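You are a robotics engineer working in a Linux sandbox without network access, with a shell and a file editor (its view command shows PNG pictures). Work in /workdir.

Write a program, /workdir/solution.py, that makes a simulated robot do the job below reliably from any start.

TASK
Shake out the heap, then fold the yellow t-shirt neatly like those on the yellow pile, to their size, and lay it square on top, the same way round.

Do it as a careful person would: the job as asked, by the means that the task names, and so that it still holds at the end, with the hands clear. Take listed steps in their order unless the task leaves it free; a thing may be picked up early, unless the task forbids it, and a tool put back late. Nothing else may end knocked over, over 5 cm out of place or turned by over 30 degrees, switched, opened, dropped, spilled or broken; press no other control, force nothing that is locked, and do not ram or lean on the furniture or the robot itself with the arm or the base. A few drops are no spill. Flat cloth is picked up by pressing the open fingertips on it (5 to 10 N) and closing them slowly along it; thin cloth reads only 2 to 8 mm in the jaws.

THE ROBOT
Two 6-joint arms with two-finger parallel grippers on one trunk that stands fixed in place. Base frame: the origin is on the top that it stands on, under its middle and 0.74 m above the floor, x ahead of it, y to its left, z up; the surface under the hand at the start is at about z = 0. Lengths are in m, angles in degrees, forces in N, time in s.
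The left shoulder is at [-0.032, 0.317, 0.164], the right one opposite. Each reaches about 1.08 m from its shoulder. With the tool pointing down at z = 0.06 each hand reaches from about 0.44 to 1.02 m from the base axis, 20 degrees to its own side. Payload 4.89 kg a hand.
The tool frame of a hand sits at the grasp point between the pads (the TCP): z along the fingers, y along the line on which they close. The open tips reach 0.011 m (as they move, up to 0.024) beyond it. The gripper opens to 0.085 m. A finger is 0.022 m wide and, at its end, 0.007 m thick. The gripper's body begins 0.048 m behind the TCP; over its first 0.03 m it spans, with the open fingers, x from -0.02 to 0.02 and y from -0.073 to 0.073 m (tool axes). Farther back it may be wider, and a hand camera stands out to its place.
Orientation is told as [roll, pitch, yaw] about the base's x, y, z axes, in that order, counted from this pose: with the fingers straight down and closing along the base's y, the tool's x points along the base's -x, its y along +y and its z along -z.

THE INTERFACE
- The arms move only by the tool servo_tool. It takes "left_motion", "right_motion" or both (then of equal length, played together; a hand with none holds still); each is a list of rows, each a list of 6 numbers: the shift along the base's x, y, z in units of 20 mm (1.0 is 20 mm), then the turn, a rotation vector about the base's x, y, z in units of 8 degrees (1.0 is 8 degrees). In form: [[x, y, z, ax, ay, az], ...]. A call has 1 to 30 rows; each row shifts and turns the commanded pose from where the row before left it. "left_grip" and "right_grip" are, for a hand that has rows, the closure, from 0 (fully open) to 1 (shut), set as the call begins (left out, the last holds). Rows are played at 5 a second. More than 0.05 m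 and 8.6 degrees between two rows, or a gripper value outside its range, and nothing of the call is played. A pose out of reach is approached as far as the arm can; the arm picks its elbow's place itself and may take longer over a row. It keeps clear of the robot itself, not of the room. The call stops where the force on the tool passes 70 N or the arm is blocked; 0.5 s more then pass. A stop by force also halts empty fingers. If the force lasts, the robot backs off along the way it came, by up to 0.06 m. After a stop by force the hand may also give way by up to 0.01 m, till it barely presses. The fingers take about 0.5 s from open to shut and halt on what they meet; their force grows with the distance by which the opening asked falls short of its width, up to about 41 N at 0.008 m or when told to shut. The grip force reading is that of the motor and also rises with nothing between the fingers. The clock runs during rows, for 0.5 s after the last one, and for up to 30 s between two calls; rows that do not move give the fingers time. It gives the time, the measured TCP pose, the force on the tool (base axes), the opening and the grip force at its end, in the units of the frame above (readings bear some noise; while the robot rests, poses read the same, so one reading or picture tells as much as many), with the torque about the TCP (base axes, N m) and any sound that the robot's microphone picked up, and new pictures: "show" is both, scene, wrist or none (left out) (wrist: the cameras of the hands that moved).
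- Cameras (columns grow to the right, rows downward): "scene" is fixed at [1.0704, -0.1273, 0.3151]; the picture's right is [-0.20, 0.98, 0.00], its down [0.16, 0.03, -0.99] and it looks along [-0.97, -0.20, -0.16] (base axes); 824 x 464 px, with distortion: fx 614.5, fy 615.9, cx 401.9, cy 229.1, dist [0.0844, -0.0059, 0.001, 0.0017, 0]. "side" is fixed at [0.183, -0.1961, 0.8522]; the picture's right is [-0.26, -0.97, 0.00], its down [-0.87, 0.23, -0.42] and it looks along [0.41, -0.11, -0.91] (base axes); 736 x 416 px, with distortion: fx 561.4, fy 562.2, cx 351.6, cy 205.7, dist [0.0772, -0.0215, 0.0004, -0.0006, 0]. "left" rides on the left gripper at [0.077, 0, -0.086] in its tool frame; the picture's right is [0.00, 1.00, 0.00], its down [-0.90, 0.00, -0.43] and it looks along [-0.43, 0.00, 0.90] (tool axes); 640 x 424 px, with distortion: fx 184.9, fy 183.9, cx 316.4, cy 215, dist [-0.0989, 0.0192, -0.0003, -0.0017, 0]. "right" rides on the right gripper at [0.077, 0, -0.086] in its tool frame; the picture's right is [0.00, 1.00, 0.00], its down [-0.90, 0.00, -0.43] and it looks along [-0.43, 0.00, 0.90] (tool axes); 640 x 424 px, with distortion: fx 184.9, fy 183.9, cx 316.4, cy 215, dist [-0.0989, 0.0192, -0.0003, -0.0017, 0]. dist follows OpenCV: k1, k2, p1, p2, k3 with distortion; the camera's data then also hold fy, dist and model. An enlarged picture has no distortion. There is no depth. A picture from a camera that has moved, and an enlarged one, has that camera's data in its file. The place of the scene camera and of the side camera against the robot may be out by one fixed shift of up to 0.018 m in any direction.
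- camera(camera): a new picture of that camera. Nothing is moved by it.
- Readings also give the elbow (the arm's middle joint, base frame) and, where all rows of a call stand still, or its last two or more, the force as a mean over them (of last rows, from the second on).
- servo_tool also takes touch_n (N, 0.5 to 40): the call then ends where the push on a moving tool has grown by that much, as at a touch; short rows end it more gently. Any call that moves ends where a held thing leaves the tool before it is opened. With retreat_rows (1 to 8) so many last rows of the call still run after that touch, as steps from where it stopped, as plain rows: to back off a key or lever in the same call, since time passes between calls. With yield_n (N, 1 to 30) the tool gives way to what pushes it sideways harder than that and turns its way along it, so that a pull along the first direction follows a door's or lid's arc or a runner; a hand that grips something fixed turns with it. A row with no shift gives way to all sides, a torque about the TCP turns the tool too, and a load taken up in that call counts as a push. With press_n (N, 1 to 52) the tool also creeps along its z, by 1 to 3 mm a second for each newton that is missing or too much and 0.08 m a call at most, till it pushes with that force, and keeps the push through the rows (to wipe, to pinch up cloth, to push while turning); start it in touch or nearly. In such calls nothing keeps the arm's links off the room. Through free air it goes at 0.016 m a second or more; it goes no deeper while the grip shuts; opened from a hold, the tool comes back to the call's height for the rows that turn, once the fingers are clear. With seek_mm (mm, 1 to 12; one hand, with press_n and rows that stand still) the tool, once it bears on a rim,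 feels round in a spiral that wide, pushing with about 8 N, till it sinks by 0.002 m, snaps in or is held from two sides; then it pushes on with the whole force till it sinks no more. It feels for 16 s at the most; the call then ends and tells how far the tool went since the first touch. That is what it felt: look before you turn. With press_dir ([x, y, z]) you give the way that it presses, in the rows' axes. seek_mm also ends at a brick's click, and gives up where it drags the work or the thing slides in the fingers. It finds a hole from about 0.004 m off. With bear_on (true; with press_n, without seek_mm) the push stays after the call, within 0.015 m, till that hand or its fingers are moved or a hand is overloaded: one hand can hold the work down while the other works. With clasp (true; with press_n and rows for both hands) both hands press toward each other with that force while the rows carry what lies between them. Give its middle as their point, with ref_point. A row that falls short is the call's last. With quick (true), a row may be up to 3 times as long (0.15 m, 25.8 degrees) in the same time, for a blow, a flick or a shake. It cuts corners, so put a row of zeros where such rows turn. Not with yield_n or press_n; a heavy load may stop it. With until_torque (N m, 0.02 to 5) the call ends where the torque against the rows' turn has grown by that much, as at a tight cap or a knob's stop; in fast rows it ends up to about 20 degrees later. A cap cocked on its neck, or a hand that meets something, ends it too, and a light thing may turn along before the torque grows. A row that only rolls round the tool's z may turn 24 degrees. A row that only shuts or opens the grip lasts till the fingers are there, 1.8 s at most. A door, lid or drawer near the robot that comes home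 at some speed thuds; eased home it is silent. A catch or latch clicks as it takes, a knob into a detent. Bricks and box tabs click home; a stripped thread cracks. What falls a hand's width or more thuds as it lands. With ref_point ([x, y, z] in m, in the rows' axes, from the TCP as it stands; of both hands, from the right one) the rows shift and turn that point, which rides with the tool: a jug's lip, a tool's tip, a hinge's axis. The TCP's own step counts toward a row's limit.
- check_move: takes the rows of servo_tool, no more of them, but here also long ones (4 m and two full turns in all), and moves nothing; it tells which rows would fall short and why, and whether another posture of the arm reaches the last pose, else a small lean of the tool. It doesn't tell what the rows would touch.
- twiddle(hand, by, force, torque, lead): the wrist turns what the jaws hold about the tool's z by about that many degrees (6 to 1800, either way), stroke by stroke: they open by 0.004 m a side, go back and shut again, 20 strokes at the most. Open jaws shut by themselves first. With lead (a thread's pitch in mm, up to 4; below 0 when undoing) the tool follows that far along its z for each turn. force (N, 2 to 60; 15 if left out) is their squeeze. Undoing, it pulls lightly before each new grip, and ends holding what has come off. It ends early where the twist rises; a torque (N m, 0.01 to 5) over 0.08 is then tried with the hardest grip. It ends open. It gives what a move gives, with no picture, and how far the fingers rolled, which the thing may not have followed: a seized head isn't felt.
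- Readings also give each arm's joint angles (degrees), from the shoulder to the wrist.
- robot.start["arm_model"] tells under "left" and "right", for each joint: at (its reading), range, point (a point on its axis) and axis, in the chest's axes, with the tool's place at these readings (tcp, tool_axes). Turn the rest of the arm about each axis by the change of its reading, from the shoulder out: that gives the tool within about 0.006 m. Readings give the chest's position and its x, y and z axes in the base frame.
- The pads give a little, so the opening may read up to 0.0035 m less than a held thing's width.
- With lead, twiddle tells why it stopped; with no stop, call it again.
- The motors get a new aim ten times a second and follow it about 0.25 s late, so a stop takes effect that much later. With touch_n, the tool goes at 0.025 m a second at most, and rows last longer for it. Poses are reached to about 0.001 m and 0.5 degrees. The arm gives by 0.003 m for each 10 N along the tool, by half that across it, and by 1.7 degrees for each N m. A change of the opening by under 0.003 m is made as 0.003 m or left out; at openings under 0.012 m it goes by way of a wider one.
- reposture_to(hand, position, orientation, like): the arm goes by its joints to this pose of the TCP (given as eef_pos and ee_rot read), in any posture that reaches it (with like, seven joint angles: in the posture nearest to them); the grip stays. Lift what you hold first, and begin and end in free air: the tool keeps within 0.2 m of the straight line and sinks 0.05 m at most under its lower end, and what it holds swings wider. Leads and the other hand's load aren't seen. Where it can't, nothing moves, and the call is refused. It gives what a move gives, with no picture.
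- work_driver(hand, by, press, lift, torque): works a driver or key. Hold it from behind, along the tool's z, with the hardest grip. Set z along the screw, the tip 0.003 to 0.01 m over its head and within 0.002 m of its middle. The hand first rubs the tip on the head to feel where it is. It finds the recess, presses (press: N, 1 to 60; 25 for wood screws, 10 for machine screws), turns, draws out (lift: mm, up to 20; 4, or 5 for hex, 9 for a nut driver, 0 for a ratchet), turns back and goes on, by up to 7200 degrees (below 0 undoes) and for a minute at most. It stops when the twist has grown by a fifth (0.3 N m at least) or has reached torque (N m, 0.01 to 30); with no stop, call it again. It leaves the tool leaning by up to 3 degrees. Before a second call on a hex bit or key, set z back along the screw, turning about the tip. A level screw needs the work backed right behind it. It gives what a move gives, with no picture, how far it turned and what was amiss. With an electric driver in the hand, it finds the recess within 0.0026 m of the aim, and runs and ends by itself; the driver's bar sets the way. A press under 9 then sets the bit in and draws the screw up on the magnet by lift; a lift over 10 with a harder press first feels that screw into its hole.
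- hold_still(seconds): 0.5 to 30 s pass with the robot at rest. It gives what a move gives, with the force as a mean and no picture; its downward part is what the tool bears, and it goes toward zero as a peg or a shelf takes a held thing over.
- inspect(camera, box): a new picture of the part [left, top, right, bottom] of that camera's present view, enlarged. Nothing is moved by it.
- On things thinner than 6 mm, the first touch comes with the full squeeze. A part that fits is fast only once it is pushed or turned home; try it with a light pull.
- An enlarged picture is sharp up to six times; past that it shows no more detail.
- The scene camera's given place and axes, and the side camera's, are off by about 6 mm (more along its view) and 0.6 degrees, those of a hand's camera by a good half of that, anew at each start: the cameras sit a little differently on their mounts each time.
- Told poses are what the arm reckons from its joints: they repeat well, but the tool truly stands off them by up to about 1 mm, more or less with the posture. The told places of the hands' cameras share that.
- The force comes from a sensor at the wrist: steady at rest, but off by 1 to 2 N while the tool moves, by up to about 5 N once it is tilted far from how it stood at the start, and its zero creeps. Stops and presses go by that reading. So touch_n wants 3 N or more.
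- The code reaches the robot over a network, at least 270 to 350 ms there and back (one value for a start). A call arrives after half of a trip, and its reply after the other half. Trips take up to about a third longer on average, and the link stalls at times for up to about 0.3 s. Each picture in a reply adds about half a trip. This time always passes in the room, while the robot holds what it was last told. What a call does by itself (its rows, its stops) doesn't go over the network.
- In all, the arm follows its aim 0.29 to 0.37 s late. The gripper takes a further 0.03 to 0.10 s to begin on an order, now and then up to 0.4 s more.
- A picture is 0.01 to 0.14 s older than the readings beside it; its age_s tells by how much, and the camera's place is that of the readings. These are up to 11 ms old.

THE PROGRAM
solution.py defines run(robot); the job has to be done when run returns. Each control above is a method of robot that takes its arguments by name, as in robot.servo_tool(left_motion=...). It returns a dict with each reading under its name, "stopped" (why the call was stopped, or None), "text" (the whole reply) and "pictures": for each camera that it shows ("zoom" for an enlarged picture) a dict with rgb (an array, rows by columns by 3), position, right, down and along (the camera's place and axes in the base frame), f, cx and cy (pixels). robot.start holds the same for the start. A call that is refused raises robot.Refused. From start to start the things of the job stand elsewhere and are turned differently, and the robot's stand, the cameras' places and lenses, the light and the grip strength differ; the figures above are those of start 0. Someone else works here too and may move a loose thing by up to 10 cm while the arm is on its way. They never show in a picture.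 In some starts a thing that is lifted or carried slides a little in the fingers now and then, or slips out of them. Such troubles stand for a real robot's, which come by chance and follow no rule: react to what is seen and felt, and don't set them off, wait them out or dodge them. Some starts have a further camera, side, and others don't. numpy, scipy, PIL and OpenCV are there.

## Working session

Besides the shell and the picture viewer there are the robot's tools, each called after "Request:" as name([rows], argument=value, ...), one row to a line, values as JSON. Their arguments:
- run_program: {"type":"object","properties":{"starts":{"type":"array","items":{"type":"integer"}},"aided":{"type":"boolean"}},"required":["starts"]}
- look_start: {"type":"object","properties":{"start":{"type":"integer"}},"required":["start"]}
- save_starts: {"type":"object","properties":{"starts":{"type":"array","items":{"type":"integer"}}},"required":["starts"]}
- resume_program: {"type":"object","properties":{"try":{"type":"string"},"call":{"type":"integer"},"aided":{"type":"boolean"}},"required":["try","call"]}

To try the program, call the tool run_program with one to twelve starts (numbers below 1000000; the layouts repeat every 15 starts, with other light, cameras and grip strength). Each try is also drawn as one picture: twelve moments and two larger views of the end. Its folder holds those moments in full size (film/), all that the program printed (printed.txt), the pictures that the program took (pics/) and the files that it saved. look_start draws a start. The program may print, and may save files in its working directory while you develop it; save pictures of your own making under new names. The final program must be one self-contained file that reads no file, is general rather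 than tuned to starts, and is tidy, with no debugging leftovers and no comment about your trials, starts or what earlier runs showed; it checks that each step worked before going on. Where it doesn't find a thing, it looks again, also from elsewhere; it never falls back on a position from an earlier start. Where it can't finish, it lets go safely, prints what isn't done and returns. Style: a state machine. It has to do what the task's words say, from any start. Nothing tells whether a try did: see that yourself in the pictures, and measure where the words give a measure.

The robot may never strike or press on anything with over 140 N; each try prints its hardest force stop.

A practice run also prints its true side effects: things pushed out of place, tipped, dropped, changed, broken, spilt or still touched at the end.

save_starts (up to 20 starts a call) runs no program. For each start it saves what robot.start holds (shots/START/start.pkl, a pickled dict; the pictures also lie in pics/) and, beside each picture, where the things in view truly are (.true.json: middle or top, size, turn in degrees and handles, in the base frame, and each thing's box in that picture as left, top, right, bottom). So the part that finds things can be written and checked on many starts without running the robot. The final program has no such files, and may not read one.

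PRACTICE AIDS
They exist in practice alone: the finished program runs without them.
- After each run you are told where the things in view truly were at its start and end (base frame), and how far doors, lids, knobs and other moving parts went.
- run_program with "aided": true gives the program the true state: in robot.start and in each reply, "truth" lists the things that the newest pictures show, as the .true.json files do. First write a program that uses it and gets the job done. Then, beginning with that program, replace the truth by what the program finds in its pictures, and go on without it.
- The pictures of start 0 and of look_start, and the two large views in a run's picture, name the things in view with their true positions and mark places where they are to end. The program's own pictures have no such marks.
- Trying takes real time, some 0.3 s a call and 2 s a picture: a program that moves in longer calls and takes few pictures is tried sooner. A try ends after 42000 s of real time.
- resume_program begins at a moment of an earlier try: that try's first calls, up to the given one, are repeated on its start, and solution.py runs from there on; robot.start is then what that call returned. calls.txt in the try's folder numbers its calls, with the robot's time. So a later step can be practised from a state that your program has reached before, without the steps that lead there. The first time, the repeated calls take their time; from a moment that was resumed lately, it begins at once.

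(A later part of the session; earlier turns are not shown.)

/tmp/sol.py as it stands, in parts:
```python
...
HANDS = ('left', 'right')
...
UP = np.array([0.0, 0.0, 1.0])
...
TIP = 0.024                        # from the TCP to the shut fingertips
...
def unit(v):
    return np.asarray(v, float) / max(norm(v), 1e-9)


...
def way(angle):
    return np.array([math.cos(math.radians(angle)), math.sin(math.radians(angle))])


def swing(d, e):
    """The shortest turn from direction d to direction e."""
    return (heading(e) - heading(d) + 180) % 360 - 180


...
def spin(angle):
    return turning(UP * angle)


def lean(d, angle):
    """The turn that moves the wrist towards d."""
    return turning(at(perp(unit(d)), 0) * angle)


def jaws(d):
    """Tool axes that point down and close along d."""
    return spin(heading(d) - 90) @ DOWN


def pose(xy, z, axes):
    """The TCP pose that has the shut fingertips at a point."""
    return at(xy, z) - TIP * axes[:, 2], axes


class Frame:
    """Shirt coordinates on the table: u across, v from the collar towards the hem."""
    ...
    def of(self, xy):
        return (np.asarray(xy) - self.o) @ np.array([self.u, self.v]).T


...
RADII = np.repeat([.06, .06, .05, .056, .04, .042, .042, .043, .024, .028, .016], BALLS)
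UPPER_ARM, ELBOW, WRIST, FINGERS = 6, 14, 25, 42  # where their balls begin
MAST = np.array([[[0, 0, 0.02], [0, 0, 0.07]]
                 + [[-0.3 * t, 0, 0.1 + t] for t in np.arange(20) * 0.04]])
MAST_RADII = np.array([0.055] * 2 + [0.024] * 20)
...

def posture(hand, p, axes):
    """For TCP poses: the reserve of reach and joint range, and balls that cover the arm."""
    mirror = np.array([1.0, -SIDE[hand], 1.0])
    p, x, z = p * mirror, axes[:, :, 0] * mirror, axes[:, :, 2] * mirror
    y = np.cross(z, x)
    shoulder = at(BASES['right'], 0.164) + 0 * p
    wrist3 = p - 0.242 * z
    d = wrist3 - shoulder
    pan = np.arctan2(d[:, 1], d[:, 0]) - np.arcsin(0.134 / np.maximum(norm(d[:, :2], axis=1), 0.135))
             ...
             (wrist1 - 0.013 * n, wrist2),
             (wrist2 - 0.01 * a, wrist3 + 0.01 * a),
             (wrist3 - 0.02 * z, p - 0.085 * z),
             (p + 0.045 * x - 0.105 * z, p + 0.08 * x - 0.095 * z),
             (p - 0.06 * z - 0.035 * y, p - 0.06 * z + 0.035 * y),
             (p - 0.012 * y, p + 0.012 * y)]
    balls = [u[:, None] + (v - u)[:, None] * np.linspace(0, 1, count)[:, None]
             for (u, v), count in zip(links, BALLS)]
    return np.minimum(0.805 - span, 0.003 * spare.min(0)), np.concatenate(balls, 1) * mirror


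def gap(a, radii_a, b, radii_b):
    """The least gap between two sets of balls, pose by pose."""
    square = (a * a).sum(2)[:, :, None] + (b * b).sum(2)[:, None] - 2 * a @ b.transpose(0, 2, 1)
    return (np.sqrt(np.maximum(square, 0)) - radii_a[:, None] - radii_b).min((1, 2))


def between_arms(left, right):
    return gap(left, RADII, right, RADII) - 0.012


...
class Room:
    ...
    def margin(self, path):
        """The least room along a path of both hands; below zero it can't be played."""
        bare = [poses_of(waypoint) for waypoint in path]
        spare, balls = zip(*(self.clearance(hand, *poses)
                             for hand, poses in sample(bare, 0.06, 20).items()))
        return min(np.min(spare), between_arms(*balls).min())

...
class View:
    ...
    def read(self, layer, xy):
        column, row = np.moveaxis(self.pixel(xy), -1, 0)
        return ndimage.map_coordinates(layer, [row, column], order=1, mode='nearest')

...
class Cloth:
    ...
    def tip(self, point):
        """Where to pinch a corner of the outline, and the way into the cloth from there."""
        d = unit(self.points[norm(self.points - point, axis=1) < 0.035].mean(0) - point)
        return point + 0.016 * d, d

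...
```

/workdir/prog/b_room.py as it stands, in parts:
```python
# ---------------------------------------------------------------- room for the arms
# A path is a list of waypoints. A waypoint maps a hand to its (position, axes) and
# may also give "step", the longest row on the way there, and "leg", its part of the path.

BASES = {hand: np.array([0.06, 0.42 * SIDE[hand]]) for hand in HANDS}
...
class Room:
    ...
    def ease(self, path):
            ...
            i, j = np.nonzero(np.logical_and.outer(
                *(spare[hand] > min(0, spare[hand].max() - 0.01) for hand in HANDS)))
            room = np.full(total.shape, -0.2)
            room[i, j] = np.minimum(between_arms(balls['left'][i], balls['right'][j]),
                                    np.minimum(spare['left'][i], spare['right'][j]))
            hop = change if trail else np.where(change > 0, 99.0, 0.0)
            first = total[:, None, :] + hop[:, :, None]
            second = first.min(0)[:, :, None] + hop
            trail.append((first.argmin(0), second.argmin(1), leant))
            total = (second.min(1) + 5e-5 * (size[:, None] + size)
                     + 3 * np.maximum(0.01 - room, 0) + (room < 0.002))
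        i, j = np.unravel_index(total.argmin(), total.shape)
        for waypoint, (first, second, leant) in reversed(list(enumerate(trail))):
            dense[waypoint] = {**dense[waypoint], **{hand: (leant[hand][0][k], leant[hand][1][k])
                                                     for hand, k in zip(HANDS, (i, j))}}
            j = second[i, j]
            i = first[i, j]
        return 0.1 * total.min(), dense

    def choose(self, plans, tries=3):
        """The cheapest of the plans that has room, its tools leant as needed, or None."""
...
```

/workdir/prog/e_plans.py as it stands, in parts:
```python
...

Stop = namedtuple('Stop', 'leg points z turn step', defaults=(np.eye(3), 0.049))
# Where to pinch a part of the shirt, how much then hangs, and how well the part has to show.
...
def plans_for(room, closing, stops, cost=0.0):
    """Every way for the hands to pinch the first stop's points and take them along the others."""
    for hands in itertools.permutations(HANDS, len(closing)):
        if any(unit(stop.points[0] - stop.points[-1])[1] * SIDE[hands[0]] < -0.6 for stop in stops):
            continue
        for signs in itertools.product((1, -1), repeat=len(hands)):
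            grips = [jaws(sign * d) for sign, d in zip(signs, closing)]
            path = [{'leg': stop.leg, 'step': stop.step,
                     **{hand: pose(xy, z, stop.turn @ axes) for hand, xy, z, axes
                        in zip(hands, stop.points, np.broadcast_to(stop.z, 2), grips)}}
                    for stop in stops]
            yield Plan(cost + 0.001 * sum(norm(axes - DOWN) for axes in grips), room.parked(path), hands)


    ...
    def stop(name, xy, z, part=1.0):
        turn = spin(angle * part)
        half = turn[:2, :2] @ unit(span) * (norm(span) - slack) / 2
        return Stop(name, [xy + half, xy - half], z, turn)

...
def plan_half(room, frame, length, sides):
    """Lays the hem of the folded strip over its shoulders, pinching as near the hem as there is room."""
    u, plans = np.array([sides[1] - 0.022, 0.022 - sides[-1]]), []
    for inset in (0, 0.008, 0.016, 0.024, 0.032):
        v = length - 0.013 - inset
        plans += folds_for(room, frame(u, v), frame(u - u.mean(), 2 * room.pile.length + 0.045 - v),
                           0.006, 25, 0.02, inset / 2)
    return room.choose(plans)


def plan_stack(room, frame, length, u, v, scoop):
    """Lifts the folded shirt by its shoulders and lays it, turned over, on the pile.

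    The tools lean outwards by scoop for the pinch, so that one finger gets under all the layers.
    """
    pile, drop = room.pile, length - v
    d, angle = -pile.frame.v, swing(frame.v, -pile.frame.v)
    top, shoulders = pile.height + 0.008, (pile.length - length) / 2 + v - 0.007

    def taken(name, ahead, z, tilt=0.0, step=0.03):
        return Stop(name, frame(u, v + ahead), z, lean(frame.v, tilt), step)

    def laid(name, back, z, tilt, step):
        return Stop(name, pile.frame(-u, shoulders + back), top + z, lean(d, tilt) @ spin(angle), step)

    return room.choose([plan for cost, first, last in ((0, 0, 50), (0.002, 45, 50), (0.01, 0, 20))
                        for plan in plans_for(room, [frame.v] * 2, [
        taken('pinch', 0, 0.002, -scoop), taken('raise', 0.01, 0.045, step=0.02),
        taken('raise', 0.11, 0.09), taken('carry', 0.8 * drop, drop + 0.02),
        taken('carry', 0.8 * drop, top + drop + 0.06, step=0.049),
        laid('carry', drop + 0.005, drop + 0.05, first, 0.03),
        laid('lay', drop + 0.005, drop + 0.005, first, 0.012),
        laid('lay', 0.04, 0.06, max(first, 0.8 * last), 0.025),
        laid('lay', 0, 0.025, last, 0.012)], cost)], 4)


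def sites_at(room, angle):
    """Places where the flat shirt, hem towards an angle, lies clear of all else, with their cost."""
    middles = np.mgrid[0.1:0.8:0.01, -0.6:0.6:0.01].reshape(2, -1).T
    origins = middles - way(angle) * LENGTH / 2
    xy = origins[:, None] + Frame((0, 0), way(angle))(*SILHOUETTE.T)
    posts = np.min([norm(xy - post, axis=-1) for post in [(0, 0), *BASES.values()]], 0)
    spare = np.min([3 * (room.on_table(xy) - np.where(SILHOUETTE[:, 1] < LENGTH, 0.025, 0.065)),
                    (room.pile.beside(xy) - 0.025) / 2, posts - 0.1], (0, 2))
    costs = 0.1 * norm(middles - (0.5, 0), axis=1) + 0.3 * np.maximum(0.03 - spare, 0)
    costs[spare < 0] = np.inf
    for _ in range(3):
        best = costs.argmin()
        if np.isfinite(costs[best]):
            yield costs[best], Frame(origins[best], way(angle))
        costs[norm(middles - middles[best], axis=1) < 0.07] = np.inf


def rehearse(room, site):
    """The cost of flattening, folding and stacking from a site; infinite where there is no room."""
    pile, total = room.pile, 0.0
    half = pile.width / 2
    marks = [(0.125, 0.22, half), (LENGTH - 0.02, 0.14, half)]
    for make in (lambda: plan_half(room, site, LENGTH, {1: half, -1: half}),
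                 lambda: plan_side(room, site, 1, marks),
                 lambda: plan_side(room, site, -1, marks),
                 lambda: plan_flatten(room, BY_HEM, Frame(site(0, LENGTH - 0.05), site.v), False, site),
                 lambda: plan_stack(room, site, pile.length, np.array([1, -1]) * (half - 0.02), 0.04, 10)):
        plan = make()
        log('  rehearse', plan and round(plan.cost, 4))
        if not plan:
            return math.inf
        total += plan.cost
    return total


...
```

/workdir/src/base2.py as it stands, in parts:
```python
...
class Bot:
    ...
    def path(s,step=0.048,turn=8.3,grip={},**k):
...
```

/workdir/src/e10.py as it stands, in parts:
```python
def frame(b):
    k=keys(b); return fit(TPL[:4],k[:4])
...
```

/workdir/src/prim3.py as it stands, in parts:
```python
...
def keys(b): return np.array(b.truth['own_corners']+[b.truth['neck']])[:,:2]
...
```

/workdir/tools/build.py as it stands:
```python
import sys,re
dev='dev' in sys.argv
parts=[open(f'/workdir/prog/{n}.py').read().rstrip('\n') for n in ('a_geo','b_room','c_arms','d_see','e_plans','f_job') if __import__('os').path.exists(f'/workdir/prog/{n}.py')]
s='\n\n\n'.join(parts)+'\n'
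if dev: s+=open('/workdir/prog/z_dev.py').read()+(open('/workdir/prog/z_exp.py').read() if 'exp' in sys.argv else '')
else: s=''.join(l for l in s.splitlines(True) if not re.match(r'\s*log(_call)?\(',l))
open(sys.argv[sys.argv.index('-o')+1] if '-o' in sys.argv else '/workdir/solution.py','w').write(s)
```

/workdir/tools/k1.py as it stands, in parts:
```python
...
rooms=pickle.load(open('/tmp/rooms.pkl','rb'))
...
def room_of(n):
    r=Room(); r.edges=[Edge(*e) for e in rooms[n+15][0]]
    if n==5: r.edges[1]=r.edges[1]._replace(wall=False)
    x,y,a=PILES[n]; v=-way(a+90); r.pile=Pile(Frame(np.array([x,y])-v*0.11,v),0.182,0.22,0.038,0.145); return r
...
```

View /tmp/m.png

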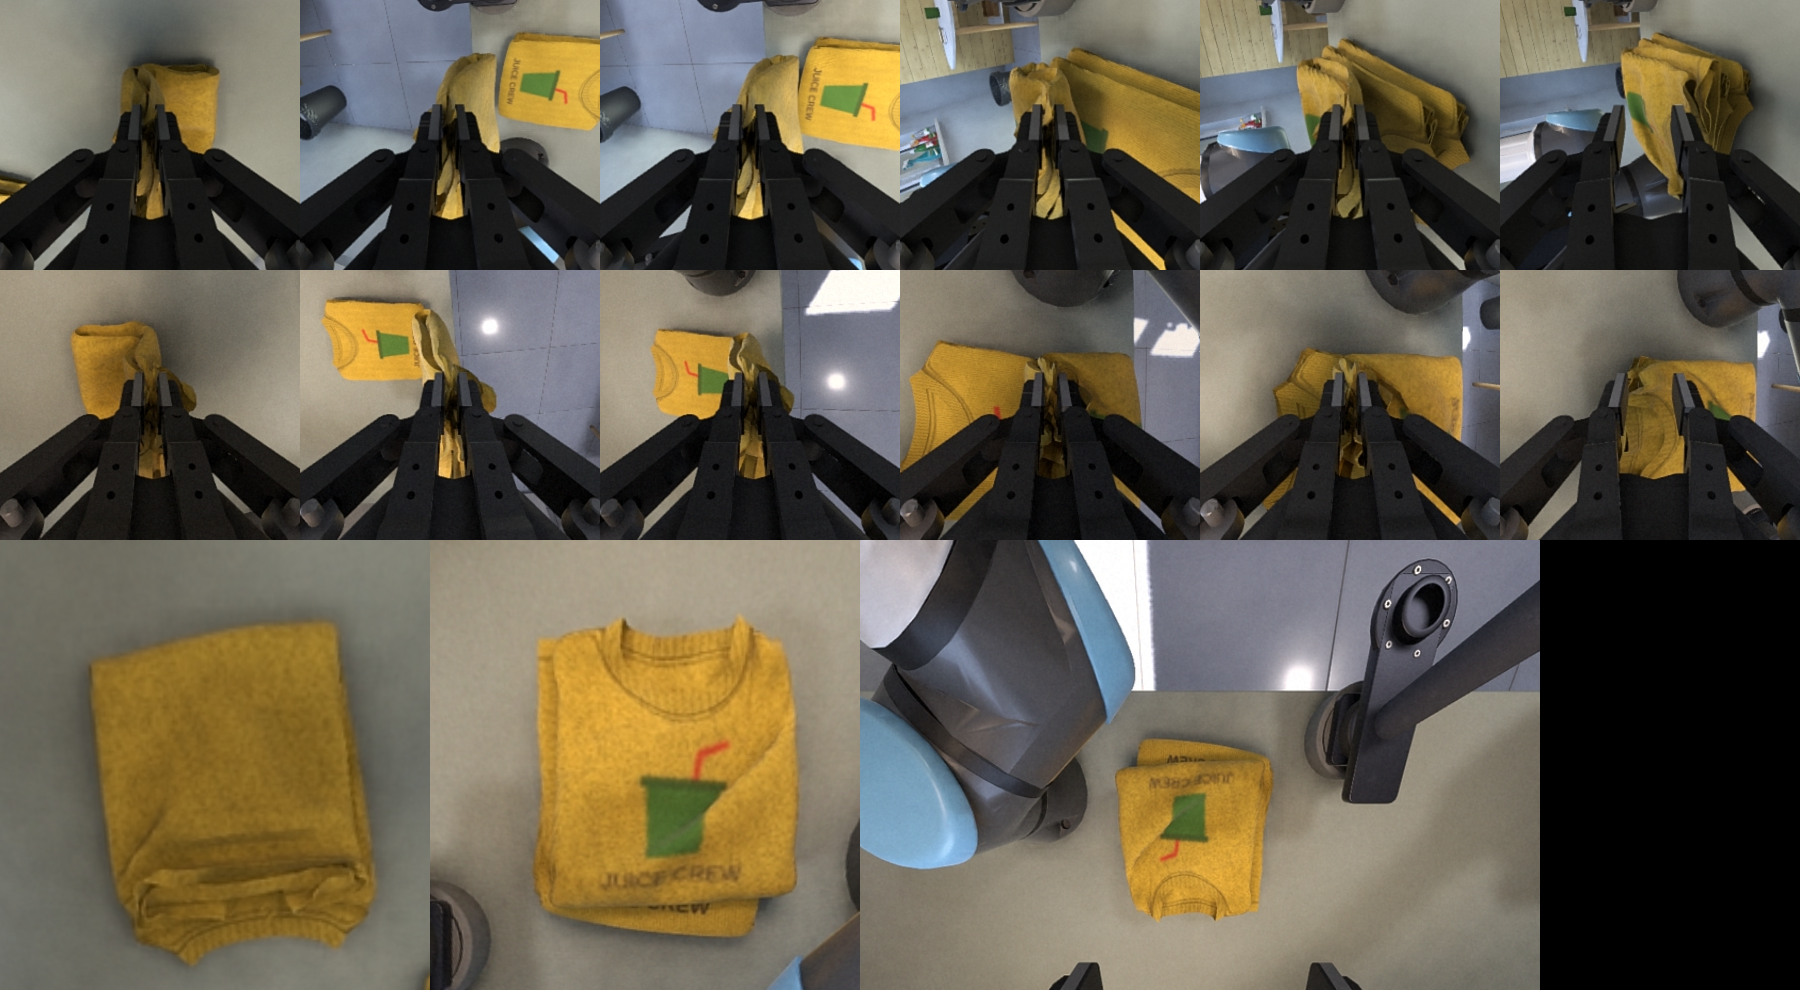

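```bash
cd /workdir; cat /tmp/k1.py; python - <<'EOF'
import pickle
R=pickle.load(open('/tmp/rooms.pkl','rb'))
print(type(R), R.keys() if hasattr(R,'keys') else len(R))
for k,v in list(R.items())[:3]: print(k,v)
EOF
```

```text
import sys,glob,re,time,os,pickle;sys.path.insert(0,'tools')
os.system('python tools/build.py dev -o /tmp/sol.py'); exec(open('/tmp/sol.py').read())
def log(*a): print('  ',*[np.round(x, 4).tolist() if isinstance(x, (np.ndarray, np.floating, float)) else x for x in a],end='' if a[0].strip()=='rehearse' or a[0]=='site' else '\n') if a[0]!='site' else print('\n   site',*a[1:],end='')
rooms=pickle.load(open('/tmp/rooms.pkl','rb'))
PILES={0:(.188,.1,132),1:(.154,-.226,-109),2:(.12,-.236,-96),3:(.135,-.177,-88),4:(.158,-.193,-91),5:(.121,-.191,-97),6:(.145,-.188,-76),7:(.03,-.17,-97),8:(.138,-.187,-87),9:(.131,-.193,-93),10:(.152,-.183,-97),11:(.143,-.185,-84),12:(.125,-.189,-92),13:(.146,-.188,-106),14:(.137,-.176,-91)}
def room_of(n):
    r=Room(); r.edges=[Edge(*e) for e in rooms[n+15][0]]
    if n==5: r.edges[1]=r.edges[1]._replace(wall=False)
    x,y,a=PILES[n]; v=-way(a+90); r.pile=Pile(Frame(np.array([x,y])-v*0.11,v),0.182,0.22,0.038,0.145); return r
if __name__=='__main__':
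  for n in map(int,sys.argv[1:]):
    t=time.time(); print('\nlayout',n,end='')
    try: s=choose_site(room_of(n)); print('\n  ->',s.o.round(3),round(heading(s.v)),f'{time.time()-t:.1f}s')
    except Trouble as e: print(e,f'{time.time()-t:.1f}s')
<class 'dict'> dict_keys([15, 16, 17, 18, 19, 20, 21, 22, 23, 24, 25, 26, 27, 28, 29, 30, 32, 37, 45, 47, 52, 60, 67, 75])
15 ([(array([0.70090926, 0.71325045]), np.float64(0.3880000000000017), False), (array([-0.71325045,  0.70090926]), np.float64(0.720000000000002), True), (array([-0.70090926, -0.71325045]), np.float64(0.4160000000000017), True), (array([ 0.71325045, -0.70090926]), np.float64(0.788000000000002), True)], [array([0.18612219, 0.09520257]), array([ 0.49291652, -0.43563766])])
16 ([(array([0.99904822, 0.04361939]), np.float64(0.748000000000002), True), (array([-0.04361939,  0.99904822]), np.float64(0.47200000000000175), False), (array([-0.99904822, -0.04361939]), np.float64(0.02000000000000135), False), (array([ 0.04361939, -0.99904822]), np.float64(1.0000000000000022), True)], [array([ 0.15215029, -0.21825434]), array([0.28722942, 0.34243082])])
17 ([(array([1., 0.]), np.float64(0.736000000000002), True), (array([6.123234e-17, 1.000000e+00]), np.float64(0.4960000000000018), False), (array([-1.0000000e+00,  1.2246468e-16]), np.float64(0.048000000000001375), False), (array([-1.8369702e-16, -1.0000000e+00]), np.float64(0.9920000000000022), True)], [array([ 0.12241288, -0.22643631]), array([0.26218462, 0.3722    ])])
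```

```bash
cd /workdir && cat > /tmp/k2.py <<'EOF'
import sys; sys.argv=sys.argv[:1]+sys.argv[1:]
exec(open('/tmp/k1.py').read().split("if __name__")[0])
# feasibility of single poses over the pile: for each lean, the best side leans
for n in map(int,sys.argv[1:]):
    r=room_of(n); pile=r.pile; d=-pile.frame.v
    print('layout',n)
    for back,z in ((0.22,0.17),(0.15,0.11),(0.08,0.05),(0,0.025),(-0.05,0.03)):
        line=f'  back {back:5.2f}: '
        for tilt in (-15,0,15,30,45,60):
            best=[]
            for sl,sr in itertools.product(range(-40,41,10),repeat=2):
                for gl,gr in itertools.product((1,-1),repeat=2):
                    pts=pile.frame(np.array([0.07,-0.07]),0.04+back)
                    if pts[0][1]<pts[1][1]: pts=pts[::-1]
                    left=unit(pts[0]-pts[1])
                    w={h:pose(p,0.046+z,lean(d,tilt)@lean(left,s)@jaws(g*d)) for h,p,s,g in zip(HANDS,pts,(sl,sr),(gl,gr))}
                    if abs(sl-sr)<=30:
                        m=r.margin([w]); best.append((m>0.002,-(abs(sl)+abs(sr)),m,sl,sr,gl,gr))
            b=max(best)
            line+=f'| {tilt}: '+(f'{b[3]:3d},{b[4]:3d} {b[5]:+d}{b[6]:+d} ' if b[0] else f'  no {max(x[2] for x in best):.3f} ')
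        print(line)
EOF
time python /tmp/k2.py 5 1 2 6 13 7
```

```text
layout 5
  back  0.22: | -15: -30,-30 +1-1 | 0: -10,-10 +1-1 | 15:  10, 10 +1-1 | 30:  30, 30 +1-1 | 45:   no 0.002 | 60:   no -0.013 
  back  0.15: | -15:   no -0.006 | 0:  10, 10 +1-1 | 15:  30, 30 +1-1 | 30:  40, 40 +1-1 | 45:   no -0.011 | 60:   no -0.019 
  back  0.08: | -15:  30, 10 +1+1 | 0:  20, 20 +1-1 | 15:  30, 30 +1-1 | 30:  30, 30 +1-1 | 45:  30, 30 +1-1 | 60:  30, 30 +1-1 
  back  0.00: | -15:  20, 20 +1-1 | 0:  10, 10 +1-1 | 15:  10, 10 +1-1 | 30:  10, 10 +1-1 | 45:   0,  0 +1-1 | 60:   0,  0 +1-1 
  back -0.05: | -15:  10, 10 +1-1 | 0:   0,  0 +1-1 | 15:   0,  0 +1-1 | 30:   0,  0 +1-1 | 45:   0,  0 +1-1 | 60:   0,  0 +1-1 
layout 1
  back  0.22: | -15:  20,  0 +1+1 | 0:   0,  0 +1-1 | 15:  30, 30 +1-1 | 30:   no 0.001 | 45:   no -0.019 | 60:   no -0.033 
  back  0.15: | -15:  10, 10 +1-1 | 0:  30, 30 +1-1 | 15:   no -0.006 | 30:   no -0.020 | 45:   no -0.033 | 60:   no -0.041 
  back  0.08: | -15:  40, 20 +1+1 | 0:  30, 30 +1-1 | 15:  40, 40 +1-1 | 30:  40, 40 +1-1 | 45:  40, 40 +1-1 | 60:   no 0.001 
  back  0.00: | -15:  40, 20 +1+1 | 0:  20, 20 +1-1 | 15:  20, 20 +1-1 | 30:  10, 10 +1-1 | 45:  10, 10 +1-1 | 60:   0,  0 +1-1 
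  back -0.05: | -15:  20, 20 +1-1 | 0:  10, 10 +1-1 | 15:   0,  0 +1-1 | 30:   0,  0 +1-1 | 45:   0,  0 +1-1 | 60:   0,  0 +1-1 
layout 2
  back  0.22: | -15: -20,-20 +1-1 | 0:   no -0.004 | 15:   no -0.014 | 30:   no -0.020 | 45:   no -0.035 | 60:   no -0.047 
  back  0.15: | -15:   no -0.003 | 0:   no -0.015 | 15:   no -0.032 | 30:   no -0.045 | 45:   no -0.054 | 60:   no -0.060 
  back  0.08: | -15:  40, 40 +1-1 | 0:  40, 40 +1-1 | 15:   no -0.001 | 30:   no -0.005 | 45:   no -0.008 | 60:   no -0.008 
  back  0.00: | -15:  40, 40 +1-1 | 0:  30, 30 +1-1 | 15:  20, 20 +1-1 | 30:  20, 20 +1-1 | 45:   0,  0 +1-1 | 60:   0,  0 +1-1 
  back -0.05: | -15:  20, 20 +1-1 | 0:  10, 10 +1-1 | 15:   0,  0 +1-1 | 30:   0,  0 +1-1 | 45:   0,  0 +1-1 | 60:   0,  0 +1-1 
layout 6
  back  0.22: | -15:   no 0.001 | 0:   no -0.016 | 15:   no -0.014 | 30:   no -0.016 | 45:   no -0.016 | 60:   no -0.025 
  back  0.15: | -15:   no -0.019 | 0:   no -0.000 | 15:  30, 30 +1-1 | 30:  30, 30 +1-1 | 45:   no 0.001 | 60:  40, 40 +1-1 
  back  0.08: | -15:   no -0.002 | 0:  20, 20 +1-1 | 15:  10, 10 +1-1 | 30:   0,  0 +1-1 | 45:   0,  0 +1-1 | 60:   0,  0 +1-1 
  back  0.00: | -15:  20, 20 +1-1 | 0:   0,  0 +1-1 | 15:   0,  0 +1-1 | 30:   0,  0 +1-1 | 45:   0,  0 +1-1 | 60:   0,  0 +1-1 
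  back -0.05: | -15:   0,  0 +1-1 | 0:   0,  0 +1-1 | 15:   0,  0 +1-1 | 30:   0,  0 +1-1 | 45:   0,  0 +1-1 | 60:   0,  0 +1-1 
layout 13
  back  0.22: | -15: -30,-30 +1-1 | 0:   0,  0 +1-1 | 15:   0,  0 +1-1 | 30:  20, 20 +1-1 | 45:  40, 40 +1-1 | 60:   no 0.001 
  back  0.15: | -15:   0,  0 +1-1 | 0:  10, 10 +1-1 | 15:  30, 30 +1-1 | 30:  40, 40 +1-1 | 45:   no -0.002 | 60:   no -0.011 
  back  0.08: | -15:  30, 10 +1+1 | 0:  20, 20 +1-1 | 15:  20, 20 +1-1 | 30:  30, 30 +1-1 | 45:  30, 30 +1-1 | 60:  30, 30 +1-1 
  back  0.00: | -15:  20, 20 +1-1 | 0:  10, 10 +1-1 | 15:  10, 10 +1-1 | 30:  10, 10 +1-1 | 45:   0,  0 +1-1 | 60:   0,  0 +1-1 
  back -0.05: | -15:  10, 10 +1-1 | 0:   0,  0 +1-1 | 15:   0,  0 +1-1 | 30:   0,  0 +1-1 | 45:   0,  0 +1-1 | 60:   0,  0 +1-1 
layout 7
  back  0.22: | -15: -30,-30 +1-1 | 0: -30,-30 +1-1 | 15: -30,-30 +1-1 | 30:   no -0.003 | 45:   no -0.020 | 60:   no -0.026 
  back  0.15: | -15: -30,-30 +1-1 | 0:   no -0.018 | 15:   no -0.017 | 30:   no -0.014 | 45:   no -0.017 | 60:   no -0.015 
  back  0.08: | -15:   no -0.033 | 0:   no -0.002 | 15:   no -0.001 | 30:   no -0.002 | 45:   no -0.002 | 60:   no -0.005 
  back  0.00: | -15:  30, 10 +1+1 | 0:  30, 30 +1-1 | 15:  20, 20 +1-1 | 30:  30, 30 +1-1 | 45:  30, 30 +1-1 | 60:  30, 30 +1-1 
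  back -0.05: | -15:  30, 10 +1+1 | 0:  20, 20 +1-1 | 15:  20, 20 +1-1 | 30:  20, 20 +1-1 | 45:  10, 10 +1-1 | 60:  10, 10 +1-1 
real	0m31.567s
user	0m31.545s
sys	0m0.096s
```

```bash
cd /workdir && python - <<'EOF'
p='prog/b_room.py'; s=open(p).read()
s=s.replace('''# A path is a list of waypoints. A waypoint maps a hand to its (position, axes) and
# may also give "step", the longest row on the way there, and "leg", its part of the path.
''','''# A path is a list of waypoints. A waypoint maps a hand to its (position, axes) and may also
# give "step", the longest row on the way there, "leg", its part of the path, and "care",
# how much it matters there that both tools lean as planned.
''')
s=s.replace('''            trail.append((first.argmin(0), second.argmin(1), leant))
            total = (second.min(1) + 5e-5 * (size[:, None] + size)
                     + 3 * np.maximum(0.01 - room, 0) + (room < 0.002))
''','''            trail.append((first.argmin(0), second.argmin(1), leant))
            ahead = np.cross(UP, unit(waypoint['left'][0] - waypoint['right'][0]))
            uneven = abs(np.subtract.outer(*(leant[hand][1][:, :, 2] @ ahead for hand in HANDS)))
            care = waypoint.get('care', 0)
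            total = (second.min(1) + (5e-5 + 2e-4 * care) * (size[:, None] + size) + 0.2 * care * uneven
                     + 3 * np.maximum(0.01 - room, 0) + (room < 0.002))
''')
open(p,'w').write(s)

p='prog/e_plans.py'; s=open(p).read()
s=s.replace("Stop = namedtuple('Stop', 'leg points z turn step', defaults=(np.eye(3), 0.049))","Stop = namedtuple('Stop', 'leg points z turn step care', defaults=(np.eye(3), 0.049, 0))")
s=s.replace("path = [{'leg': stop.leg, 'step': stop.step,\n","path = [{'leg': stop.leg, 'step': stop.step, 'care': stop.care,\n")
s=s.replace("2 * room.pile.length + 0.045 - v","2 * room.pile.length + 0.085 - v")
a=s.index("def plan_stack"); b=s.index("def sites_at")
s=s[:a]+'''def plan_stack(room, frame, length, u, scoop):
    """Lifts the folded shirt by its shoulders and draws it, turned over, onto the pile.

    The tools lean outwards by scoop for the pinch, so that one finger gets under all the layers.
    On the way along the pile the hands may swerve round an arm's base.
    """
    pile, v = room.pile, 0.05
    d, angle = -pile.frame.v, swing(frame.v, -pile.frame.v)
    drop, top = length - v - 0.035, pile.height + 0.008
    shoulders = (pile.length - length) / 2 + v + 0.015

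    def taken(name, ahead, z, tilt=0.0, step=0.03):
        return Stop(name, frame(u, v + ahead), z, lean(frame.v, tilt), step)

    def laid(name, back, z, tilt, step, care, aside=0.0):
        return Stop(name, pile.frame(aside - u, shoulders + back), top + z,
                    lean(d, tilt) @ spin(angle), step, care)

    return room.choose([plan for swerve in (0, 0.015, -0.015, 0.03, -0.03)
                        for plan in plans_for(room, [frame.v] * 2, [
        taken('pinch', 0, 0.002, -scoop), taken('raise', 0.01, 0.045, step=0.02),
        taken('raise', 0.11, 0.09), taken('carry', drop, drop + 0.055),
        taken('carry', drop, top + drop + 0.08, step=0.049),
        laid('carry', drop + 0.035, drop + 0.06, 15, 0.03, 0),
        laid('lay', drop + 0.035, drop, 15, 0.015, 2),
        laid('lay', drop - 0.02, drop - 0.045, 15, 0.025, 1, swerve),
        laid('lay', 0.05, 0.05, 30, 0.025, 1, swerve / 2),
        laid('lay', 0, 0.025, 45, 0.012, 3)], abs(swerve) / 2)], 4)


'''+s[b:]
s=s.replace("plan_stack(room, site, pile.length, np.array([1, -1]) * (half - 0.02), 0.04, 10)","plan_stack(room, site, pile.length + 0.025, np.array([1, -1]) * (half - 0.022), 10)")
open(p,'w').write(s)
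EOF
cat > /tmp/k3.py <<'EOF'
import sys
exec(open('/tmp/k1.py').read().split("if __name__")[0])
for n in map(int,sys.argv[1:]):
    r=room_of(n); pile=r.pile; d=-pile.frame.v; t=time.time()
    site=Frame((0.24,0.03),d) if n not in (0,7) else Frame((0.496,-0.026),way(-108)) if n==0 else Frame((0.19,0.1),way(-20))
    pl=plan_stack(r,site,0.236,np.array([0.068,-0.068]),10)
    print('layout',n,pl and round(pl.cost,4),f'{time.time()-t:.1f}s')
    if pl:
        for w in pl.path:
            if w['leg']=='lay' or w is pl.path[0]:
                o=[]
                for h in HANDS:
                    p,a=w[h]; tip=p+TIP*a[:,2]; z=-a[:,2]
                    o.append(f"{h[0]} uv={np.round(pile.frame.of(tip[:2]),3)} z={tip[2]:.3f} tilt={math.degrees(math.atan2(z[:2]@d,z[2])):.0f} side={math.degrees(math.asin(z[:2]@pile.frame.u)):.0f}")
                print('   ',w['leg'],*o,f'm={r.margin([w]):.3f}')
EOF
python /tmp/k3.py 5 1 2 6 13 7 0 11 14
```

```text
layout 5 0.0174 1.0s
    pinch l uv=[ 0.302 -0.031] z=0.002 tilt=-10 side=-0 r uv=[ 0.166 -0.031] z=0.002 tilt=-10 side=-0 m=0.027
    lay l uv=[0.068 0.243] z=0.197 tilt=0 side=-0 r uv=[-0.068  0.243] z=0.197 tilt=0 side=0 m=0.003
    lay l uv=[0.068 0.188] z=0.152 tilt=-0 side=15 r uv=[-0.068  0.188] z=0.152 tilt=-0 side=15 m=0.012
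    lay l uv=[0.068 0.148] z=0.124 tilt=6 side=30 r uv=[-0.068  0.148] z=0.124 tilt=6 side=30 m=0.013
    lay l uv=[0.068 0.107] z=0.096 tilt=30 side=30 r uv=[-0.068  0.107] z=0.096 tilt=30 side=30 m=0.016
    lay l uv=[0.068 0.057] z=0.071 tilt=45 side=15 r uv=[-0.068  0.057] z=0.071 tilt=45 side=15 m=0.025
layout 1 0.0239 1.1s
    pinch l uv=[0.338 0.062] z=0.002 tilt=-10 side=0 r uv=[0.202 0.062] z=0.002 tilt=-10 side=0 m=0.028
    lay l uv=[0.068 0.243] z=0.197 tilt=-0 side=15 r uv=[-0.068  0.243] z=0.197 tilt=-0 side=15 m=0.023
    lay l uv=[0.083 0.188] z=0.152 tilt=-2 side=30 r uv=[-0.053  0.188] z=0.152 tilt=-2 side=30 m=0.012
    lay l uv=[0.079 0.148] z=0.124 tilt=6 side=30 r uv=[-0.057  0.148] z=0.124 tilt=6 side=30 m=0.010
    lay l uv=[0.076 0.107] z=0.096 tilt=13 side=30 r uv=[-0.061  0.107] z=0.096 tilt=13 side=30 m=0.012
    lay l uv=[0.068 0.057] z=0.071 tilt=45 side=15 r uv=[-0.068  0.057] z=0.071 tilt=45 side=15 m=0.017
layout 2 None 3.6s
layout 6 0.0357 1.5s
    pinch l uv=[ 0.257 -0.085] z=0.002 tilt=-10 side=-0 r uv=[ 0.121 -0.085] z=0.002 tilt=-10 side=-0 m=0.027
    lay l uv=[0.068 0.243] z=0.197 tilt=30 side=15 r uv=[-0.068  0.243] z=0.197 tilt=-2 side=30 m=0.011
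    lay l uv=[0.068 0.188] z=0.152 tilt=15 side=30 r uv=[-0.068  0.188] z=0.152 tilt=15 side=30 m=0.003
    lay l uv=[0.068 0.148] z=0.124 tilt=23 side=15 r uv=[-0.068  0.148] z=0.124 tilt=23 side=15 m=0.013
    lay l uv=[0.068 0.107] z=0.096 tilt=30 side=-0 r uv=[-0.068  0.107] z=0.096 tilt=30 side=-0 m=0.020
    lay l uv=[0.068 0.057] z=0.071 tilt=45 side=0 r uv=[-0.068  0.057] z=0.071 tilt=45 side=-0 m=0.025
layout 13 0.014 1.1s
    pinch l uv=[0.303 0.03 ] z=0.002 tilt=-10 side=0 r uv=[0.167 0.03 ] z=0.002 tilt=-10 side=0 m=0.027
    lay l uv=[0.068 0.243] z=0.197 tilt=15 side=15 r uv=[-0.068  0.243] z=0.197 tilt=15 side=15 m=0.017
    lay l uv=[0.068 0.188] z=0.152 tilt=15 side=30 r uv=[-0.068  0.188] z=0.152 tilt=15 side=30 m=0.012
    lay l uv=[0.068 0.148] z=0.124 tilt=22 side=30 r uv=[-0.068  0.148] z=0.124 tilt=23 side=30 m=0.014
    lay l uv=[0.068 0.107] z=0.096 tilt=30 side=30 r uv=[-0.068  0.107] z=0.096 tilt=30 side=30 m=0.015
    lay l uv=[0.068 0.057] z=0.071 tilt=45 side=15 r uv=[-0.068  0.057] z=0.071 tilt=45 side=15 m=0.025
layout 7 0.0843 1.6s
    pinch l uv=[ 0.342 -0.08 ] z=0.002 tilt=-10 side=2 r uv=[ 0.21  -0.049] z=0.002 tilt=-13 side=-12 m=0.006
    lay l uv=[0.068 0.243] z=0.197 tilt=30 side=-0 r uv=[-0.068  0.243] z=0.197 tilt=15 side=-15 m=0.003
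    lay l uv=[0.083 0.188] z=0.152 tilt=15 side=-0 r uv=[-0.053  0.188] z=0.152 tilt=-16 side=-14 m=0.003
    lay l uv=[0.079 0.148] z=0.124 tilt=38 side=15 r uv=[-0.057  0.148] z=0.124 tilt=7 side=15 m=0.010
    lay l uv=[0.076 0.107] z=0.096 tilt=30 side=45 r uv=[-0.061  0.107] z=0.096 tilt=13 side=30 m=0.003
    lay l uv=[0.068 0.057] z=0.071 tilt=45 side=45 r uv=[-0.068  0.057] z=0.071 tilt=28 side=30 m=0.006
layout 0 0.0201 1.5s
    pinch l uv=[0.266 0.177] z=0.002 tilt=-1 side=-18 r uv=[0.384 0.245] z=0.002 tilt=-9 side=-5 m=0.039
    lay l uv=[-0.068  0.243] z=0.197 tilt=15 side=-0 r uv=[0.068 0.243] z=0.197 tilt=15 side=-0 m=0.029
    lay l uv=[-0.068  0.188] z=0.152 tilt=15 side=-0 r uv=[0.068 0.188] z=0.152 tilt=15 side=-0 m=0.028
    lay l uv=[-0.068  0.148] z=0.124 tilt=23 side=-0 r uv=[0.068 0.148] z=0.124 tilt=23 side=-0 m=0.028
    lay l uv=[-0.068  0.107] z=0.096 tilt=15 side=0 r uv=[0.068 0.107] z=0.096 tilt=15 side=0 m=0.028
    lay l uv=[-0.068  0.057] z=0.071 tilt=15 side=0 r uv=[0.068 0.057] z=0.071 tilt=15 side=0 m=0.020
layout 11 0.0247 1.4s
    pinch l uv=[ 0.272 -0.059] z=0.002 tilt=-10 side=0 r uv=[ 0.136 -0.059] z=0.002 tilt=-10 side=0 m=0.027
    lay l uv=[0.068 0.243] z=0.197 tilt=15 side=15 r uv=[-0.068  0.243] z=0.197 tilt=-0 side=15 m=0.006
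    lay l uv=[0.068 0.188] z=0.152 tilt=15 side=30 r uv=[-0.068  0.188] z=0.152 tilt=15 side=30 m=0.014
    lay l uv=[0.068 0.148] z=0.124 tilt=23 side=30 r uv=[-0.068  0.148] z=0.124 tilt=23 side=30 m=0.015
    lay l uv=[0.068 0.107] z=0.096 tilt=30 side=15 r uv=[-0.068  0.107] z=0.096 tilt=30 side=15 m=0.027
    lay l uv=[0.068 0.057] z=0.071 tilt=45 side=-0 r uv=[-0.068  0.057] z=0.071 tilt=45 side=-0 m=0.025
layout 14 0.0191 0.4s
    pinch l uv=[ 0.276 -0.039] z=0.002 tilt=-10 side=0 r uv=[ 0.14  -0.039] z=0.002 tilt=-10 side=0 m=0.027
    lay l uv=[0.068 0.243] z=0.197 tilt=15 side=15 r uv=[-0.068  0.243] z=0.197 tilt=15 side=15 m=0.002
    lay l uv=[0.083 0.188] z=0.152 tilt=15 side=15 r uv=[-0.053  0.188] z=0.152 tilt=15 side=15 m=0.013
    lay l uv=[0.079 0.148] z=0.124 tilt=22 side=15 r uv=[-0.057  0.148] z=0.124 tilt=22 side=15 m=0.015
    lay l uv=[0.076 0.107] z=0.096 tilt=30 side=15 r uv=[-0.061  0.107] z=0.096 tilt=30 side=15 m=0.028
    lay l uv=[0.068 0.057] z=0.071 tilt=45 side=-0 r uv=[-0.068  0.057] z=0.071 tilt=45 side=-0 m=0.025
```

```bash
cd /workdir && cat > /tmp/k4.py <<'EOF'
import sys,inspect
exec(open('/tmp/k1.py').read().split("if __name__")[0])
src=open('/tmp/sol.py').read(); a=src.index('def posture'); b=src.index('def gap')
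exec(src[a:b].replace('def posture','def posture2').replace("return np.minimum(0.805 - span, 0.003 * spare.min(0)),","return np.r_[[0.805-span],spare],"))
def why(r,h,p,a):
    sp,balls=posture2(h,p[None],a[None]); moving,radii=balls[:,UPPER_ARM:],RADII[UPPER_ARM:]
    A,B=balls[0,:ELBOW],balls[0,WRIST:]; G=norm(A[:,None]-B,axis=2)-RADII[:ELBOW,None]-RADII[WRIST:]; i,j=np.unravel_index(G.argmin(),G.shape)
    return f"joints {np.round(sp[1:,0]).astype(int)} self {G.min()-0.05:.3f}({i},{j+WRIST}) mast {gap(moving, radii, MAST, MAST_RADII)[0] - 0.02:.3f}"
if __name__=='__main__':
  for n in map(int,sys.argv[1:]):
    r=room_of(n); pile=r.pile; d=-pile.frame.v
    for v,z in ((0.243,0.197),(0.188,0.152),(0.148,0.124),(0.107,0.096)):
        for tilt,s in ((0,0),(15,0),(0,30),(15,30),(0,45),(-15,-30)):
            pts=pile.frame(np.array([0.068,-0.068]),v); left=pile.frame.u
            w={h:pose(p,z,lean(d,tilt)@lean(left,s)@jaws(g*d)) for h,p,g in zip(HANDS,pts,(1,-1))}
            bl=[posture(h,w[h][0][None],w[h][1][None])[1] for h in HANDS]
            print(n,v,tilt,s,'R',why(r,'right',*w['right']),'| L',why(r,'left',*w['left'])[-10:],f'between {between_arms(*bl)[0]:.3f}')
EOF
python /tmp/k4.py 2 7; python - <<'EOF'
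import pickle
s=pickle.load(open('/workdir/shots/0/start.pkl','rb')) if __import__('os').path.exists('/workdir/shots/0/start.pkl') else None
print(s and s['arm_model']['right'])
EOF
```

```text
2 0.243 0 0 R joints [100  23 124  65 141] self -0.036(5,43) mast 0.206 | L mast 0.014 between 0.021
2 0.243 15 0 R joints [148  27  98  60  92] self -0.071(7,43) mast 0.177 | L mast 0.055 between 0.028
2 0.243 0 30 R joints [ 86  30 121  60 157] self 0.001(4,43) mast 0.088 | L ast -0.006 between 0.011
2 0.243 15 30 R joints [100  29 116  65 137] self -0.026(5,43) mast 0.128 | L mast 0.009 between 0.012
2 0.243 0 45 R joints [ 84  33 116  59 159] self 0.007(4,43) mast 0.038 | L ast -0.020 between -0.009
2 0.243 -15 -30 R joints [ 43  11 152  38 141] self -0.025(4,38) mast 0.240 | L mast 0.076 between 0.011
2 0.188 0 0 R joints [142  18 114  65  99] self -0.101(6,43) mast 0.179 | L mast 0.042 between 0.027
2 0.188 15 0 R joints [147  20 100  63  68] self -0.092(7,43) mast 0.156 | L mast 0.089 between 0.017
2 0.188 0 30 R joints [ 99  22 128  54 145] self -0.022(4,43) mast 0.117 | L mast 0.031 between 0.011
2 0.188 15 30 R joints [113  22 124  58 126] self -0.044(4,43) mast 0.162 | L mast 0.046 between 0.013
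2 0.188 0 45 R joints [ 95  26 124  52 152] self -0.009(4,43) mast 0.072 | L mast 0.020 between -0.009
2 0.188 -15 -30 R joints [-102    6  144   45  160] self -0.084(3,38) mast 0.231 | L mast 0.087 between 0.011
2 0.148 0 0 R joints [160  14 115  65  81] self -0.105(4,43) mast 0.173 | L mast 0.066 between 0.008
2 0.148 15 0 R joints [141  15 108  62  63] self -0.101(4,42) mast 0.135 | L mast 0.110 between 0.007
2 0.148 0 30 R joints [108  18 135  49 136] self -0.015(3,43) mast 0.141 | L mast 0.049 between 0.012
2 0.148 15 30 R joints [121  19 131  54 120] self -0.031(4,43) mast 0.186 | L mast 0.071 between 0.014
2 0.148 0 45 R joints [102  22 131  47 146] self -0.004(3,43) mast 0.100 | L mast 0.035 between -0.009
2 0.148 -15 -30 R joints [-97   5 138  43 156] self -0.118(2,38) mast 0.232 | L mast 0.078 between 0.011
2 0.107 0 0 R joints [141  10 115  65  62] self -0.111(4,41) mast 0.134 | L mast 0.091 between -0.004
2 0.107 15 0 R joints [147  10 124  63  68] self -0.106(4,41) mast 0.154 | L mast 0.125 between 0.004
2 0.107 0 30 R joints [117  14 145  46 128] self -0.009(4,41) mast 0.167 | L mast 0.070 between 0.013
2 0.107 15 30 R joints [127  16 140  51 114] self -0.013(4,41) mast 0.193 | L mast 0.088 between 0.015
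2 0.107 0 45 R joints [109  19 140  42 140] self 0.016(1,43) mast 0.128 | L mast 0.058 between -0.008
2 0.107 -15 -30 R joints [-73   8 119  35 130] self -0.107(2,37) mast 0.241 | L mast 0.070 between 0.011
7 0.243 0 0 R joints [ 60  27 150  65 148] self 0.078(5,38) mast 0.125 | L ast -0.063 between 0.021
7 0.243 15 0 R joints [ 80  23 142  50 162] self 0.038(5,38) mast 0.139 | L ast -0.051 between 0.020
7 0.243 0 30 R joints [ 67  39 129  60 156] self 0.099(5,42) mast -0.005 | L ast -0.070 between 0.011
7 0.243 15 30 R joints [ 77  35 127  52 157] self 0.070(5,42) mast 0.021 | L ast -0.057 between 0.011
7 0.243 0 45 R joints [ 68  44 120  59 159] self 0.099(5,42) mast -0.059 | L ast -0.057 between -0.009
7 0.243 -15 -30 R joints [ 28  18 171  33 123] self 0.077(4,38) mast 0.184 | L mast 0.021 between 0.011
7 0.188 0 0 R joints [ 76  18 150  65 164] self 0.014(5,38) mast 0.136 | L ast -0.042 between 0.020
7 0.188 15 0 R joints [100  17 135  51 141] self -0.019(5,38) mast 0.145 | L ast -0.015 between 0.021
7 0.188 0 30 R joints [ 76  31 135  65 164] self 0.065(4,42) mast 0.012 | L ast -0.052 between 0.011
7 0.188 15 30 R joints [ 88  28 131  58 148] self 0.034(5,43) mast 0.051 | L ast -0.032 between 0.011
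7 0.188 0 45 R joints [ 76  36 126  65 165] self 0.070(5,43) mast -0.036 | L ast -0.067 between -0.009
7 0.188 -15 -30 R joints [ 41   6 177  37 137] self 0.005(4,38) mast 0.177 | L mast 0.013 between 0.011
7 0.148 0 0 R joints [ 89  13 149  65 153] self -0.026(4,38) mast 0.147 | L ast -0.016 between 0.021
7 0.148 15 0 R joints [116  13 132  53 125] self -0.052(4,38) mast 0.154 | L mast 0.014 between 0.023
7 0.148 0 30 R joints [ 84  26 139  62 159] self 0.051(4,43) mast 0.033 | L ast -0.025 between 0.011
7 0.148 15 30 R joints [ 95  24 135  62 142] self 0.021(5,43) mast 0.078 | L ast -0.011 between 0.012
7 0.148 0 45 R joints [ 83  32 131  61 161] self 0.058(4,43) mast -0.007 | L ast -0.042 between -0.009
7 0.148 -15 -30 R joints [ 57  -1 176  43 154] self -0.046(4,38) mast 0.164 | L mast 0.017 between 0.011
7 0.107 0 0 R joints [105   8 148  65 137] self -0.056(4,38) mast 0.151 | L mast 0.006 between 0.022
7 0.107 15 0 R joints [130  10 132  56 111] self -0.077(5,41) mast 0.153 | L mast 0.029 between 0.025
7 0.107 0 30 R joints [ 92  21 144  58 152] self 0.031(4,38) mast 0.058 | L ast -0.004 between 0.011
7 0.107 15 30 R joints [103  21 141  64 135] self 0.023(5,43) mast 0.104 | L mast 0.009 between 0.012
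7 0.107 0 45 R joints [ 89  28 137  56 156] self 0.055(4,43) mast 0.023 | L ast -0.022 between -0.009
7 0.107 -15 -30 R joints [ 90  -3 150  59 146] self -0.096(3,38) mast 0.160 | L mast 0.031 between 0.011
{'at': [-30.55, -31.57, 0.0, 108.98, 77.4, 89.99, -30.73], 'range': [[-170.0, 170.0], [-95.0, 112.0], [0.0, 0.0], [2.0, 164.0], [-66.0, 273.0], [-170.0, 170.0], [-175.0, 175.0]], 'point': [[0.06, -0.42, 0.0], [0.1301, -0.3012, 0.0], [0.1301, -0.3012, 0.0], [-0.128, -0.3009, 0.3621], [0.2014, -0.4953, 0.4475], [0.266, -0.386, 0.4475], [0.3521, -0.4368, 0.3475]], 'axis': [[0.0, 0.0, 1.0], [0.5083, 0.8612, 0.0], [0.0, 0.0, 0.0], [0.5083, 0.8612, 0.0], [-0.5083, -0.8612, 0.0], [-0.8612, 0.5083, 0.0003], [-0.0001, 0.0003, -1.0]], 'slides': [False, False, False, False, False, False, False], 'tcp': [0.3521, -0.4367, 0.2055], 'tool_axes': [[-1.0, -0.0032, 0.0001], [-0.0032, 1.0, 0.0003], [-0.0001, 0.0003, -1.0]]}
```

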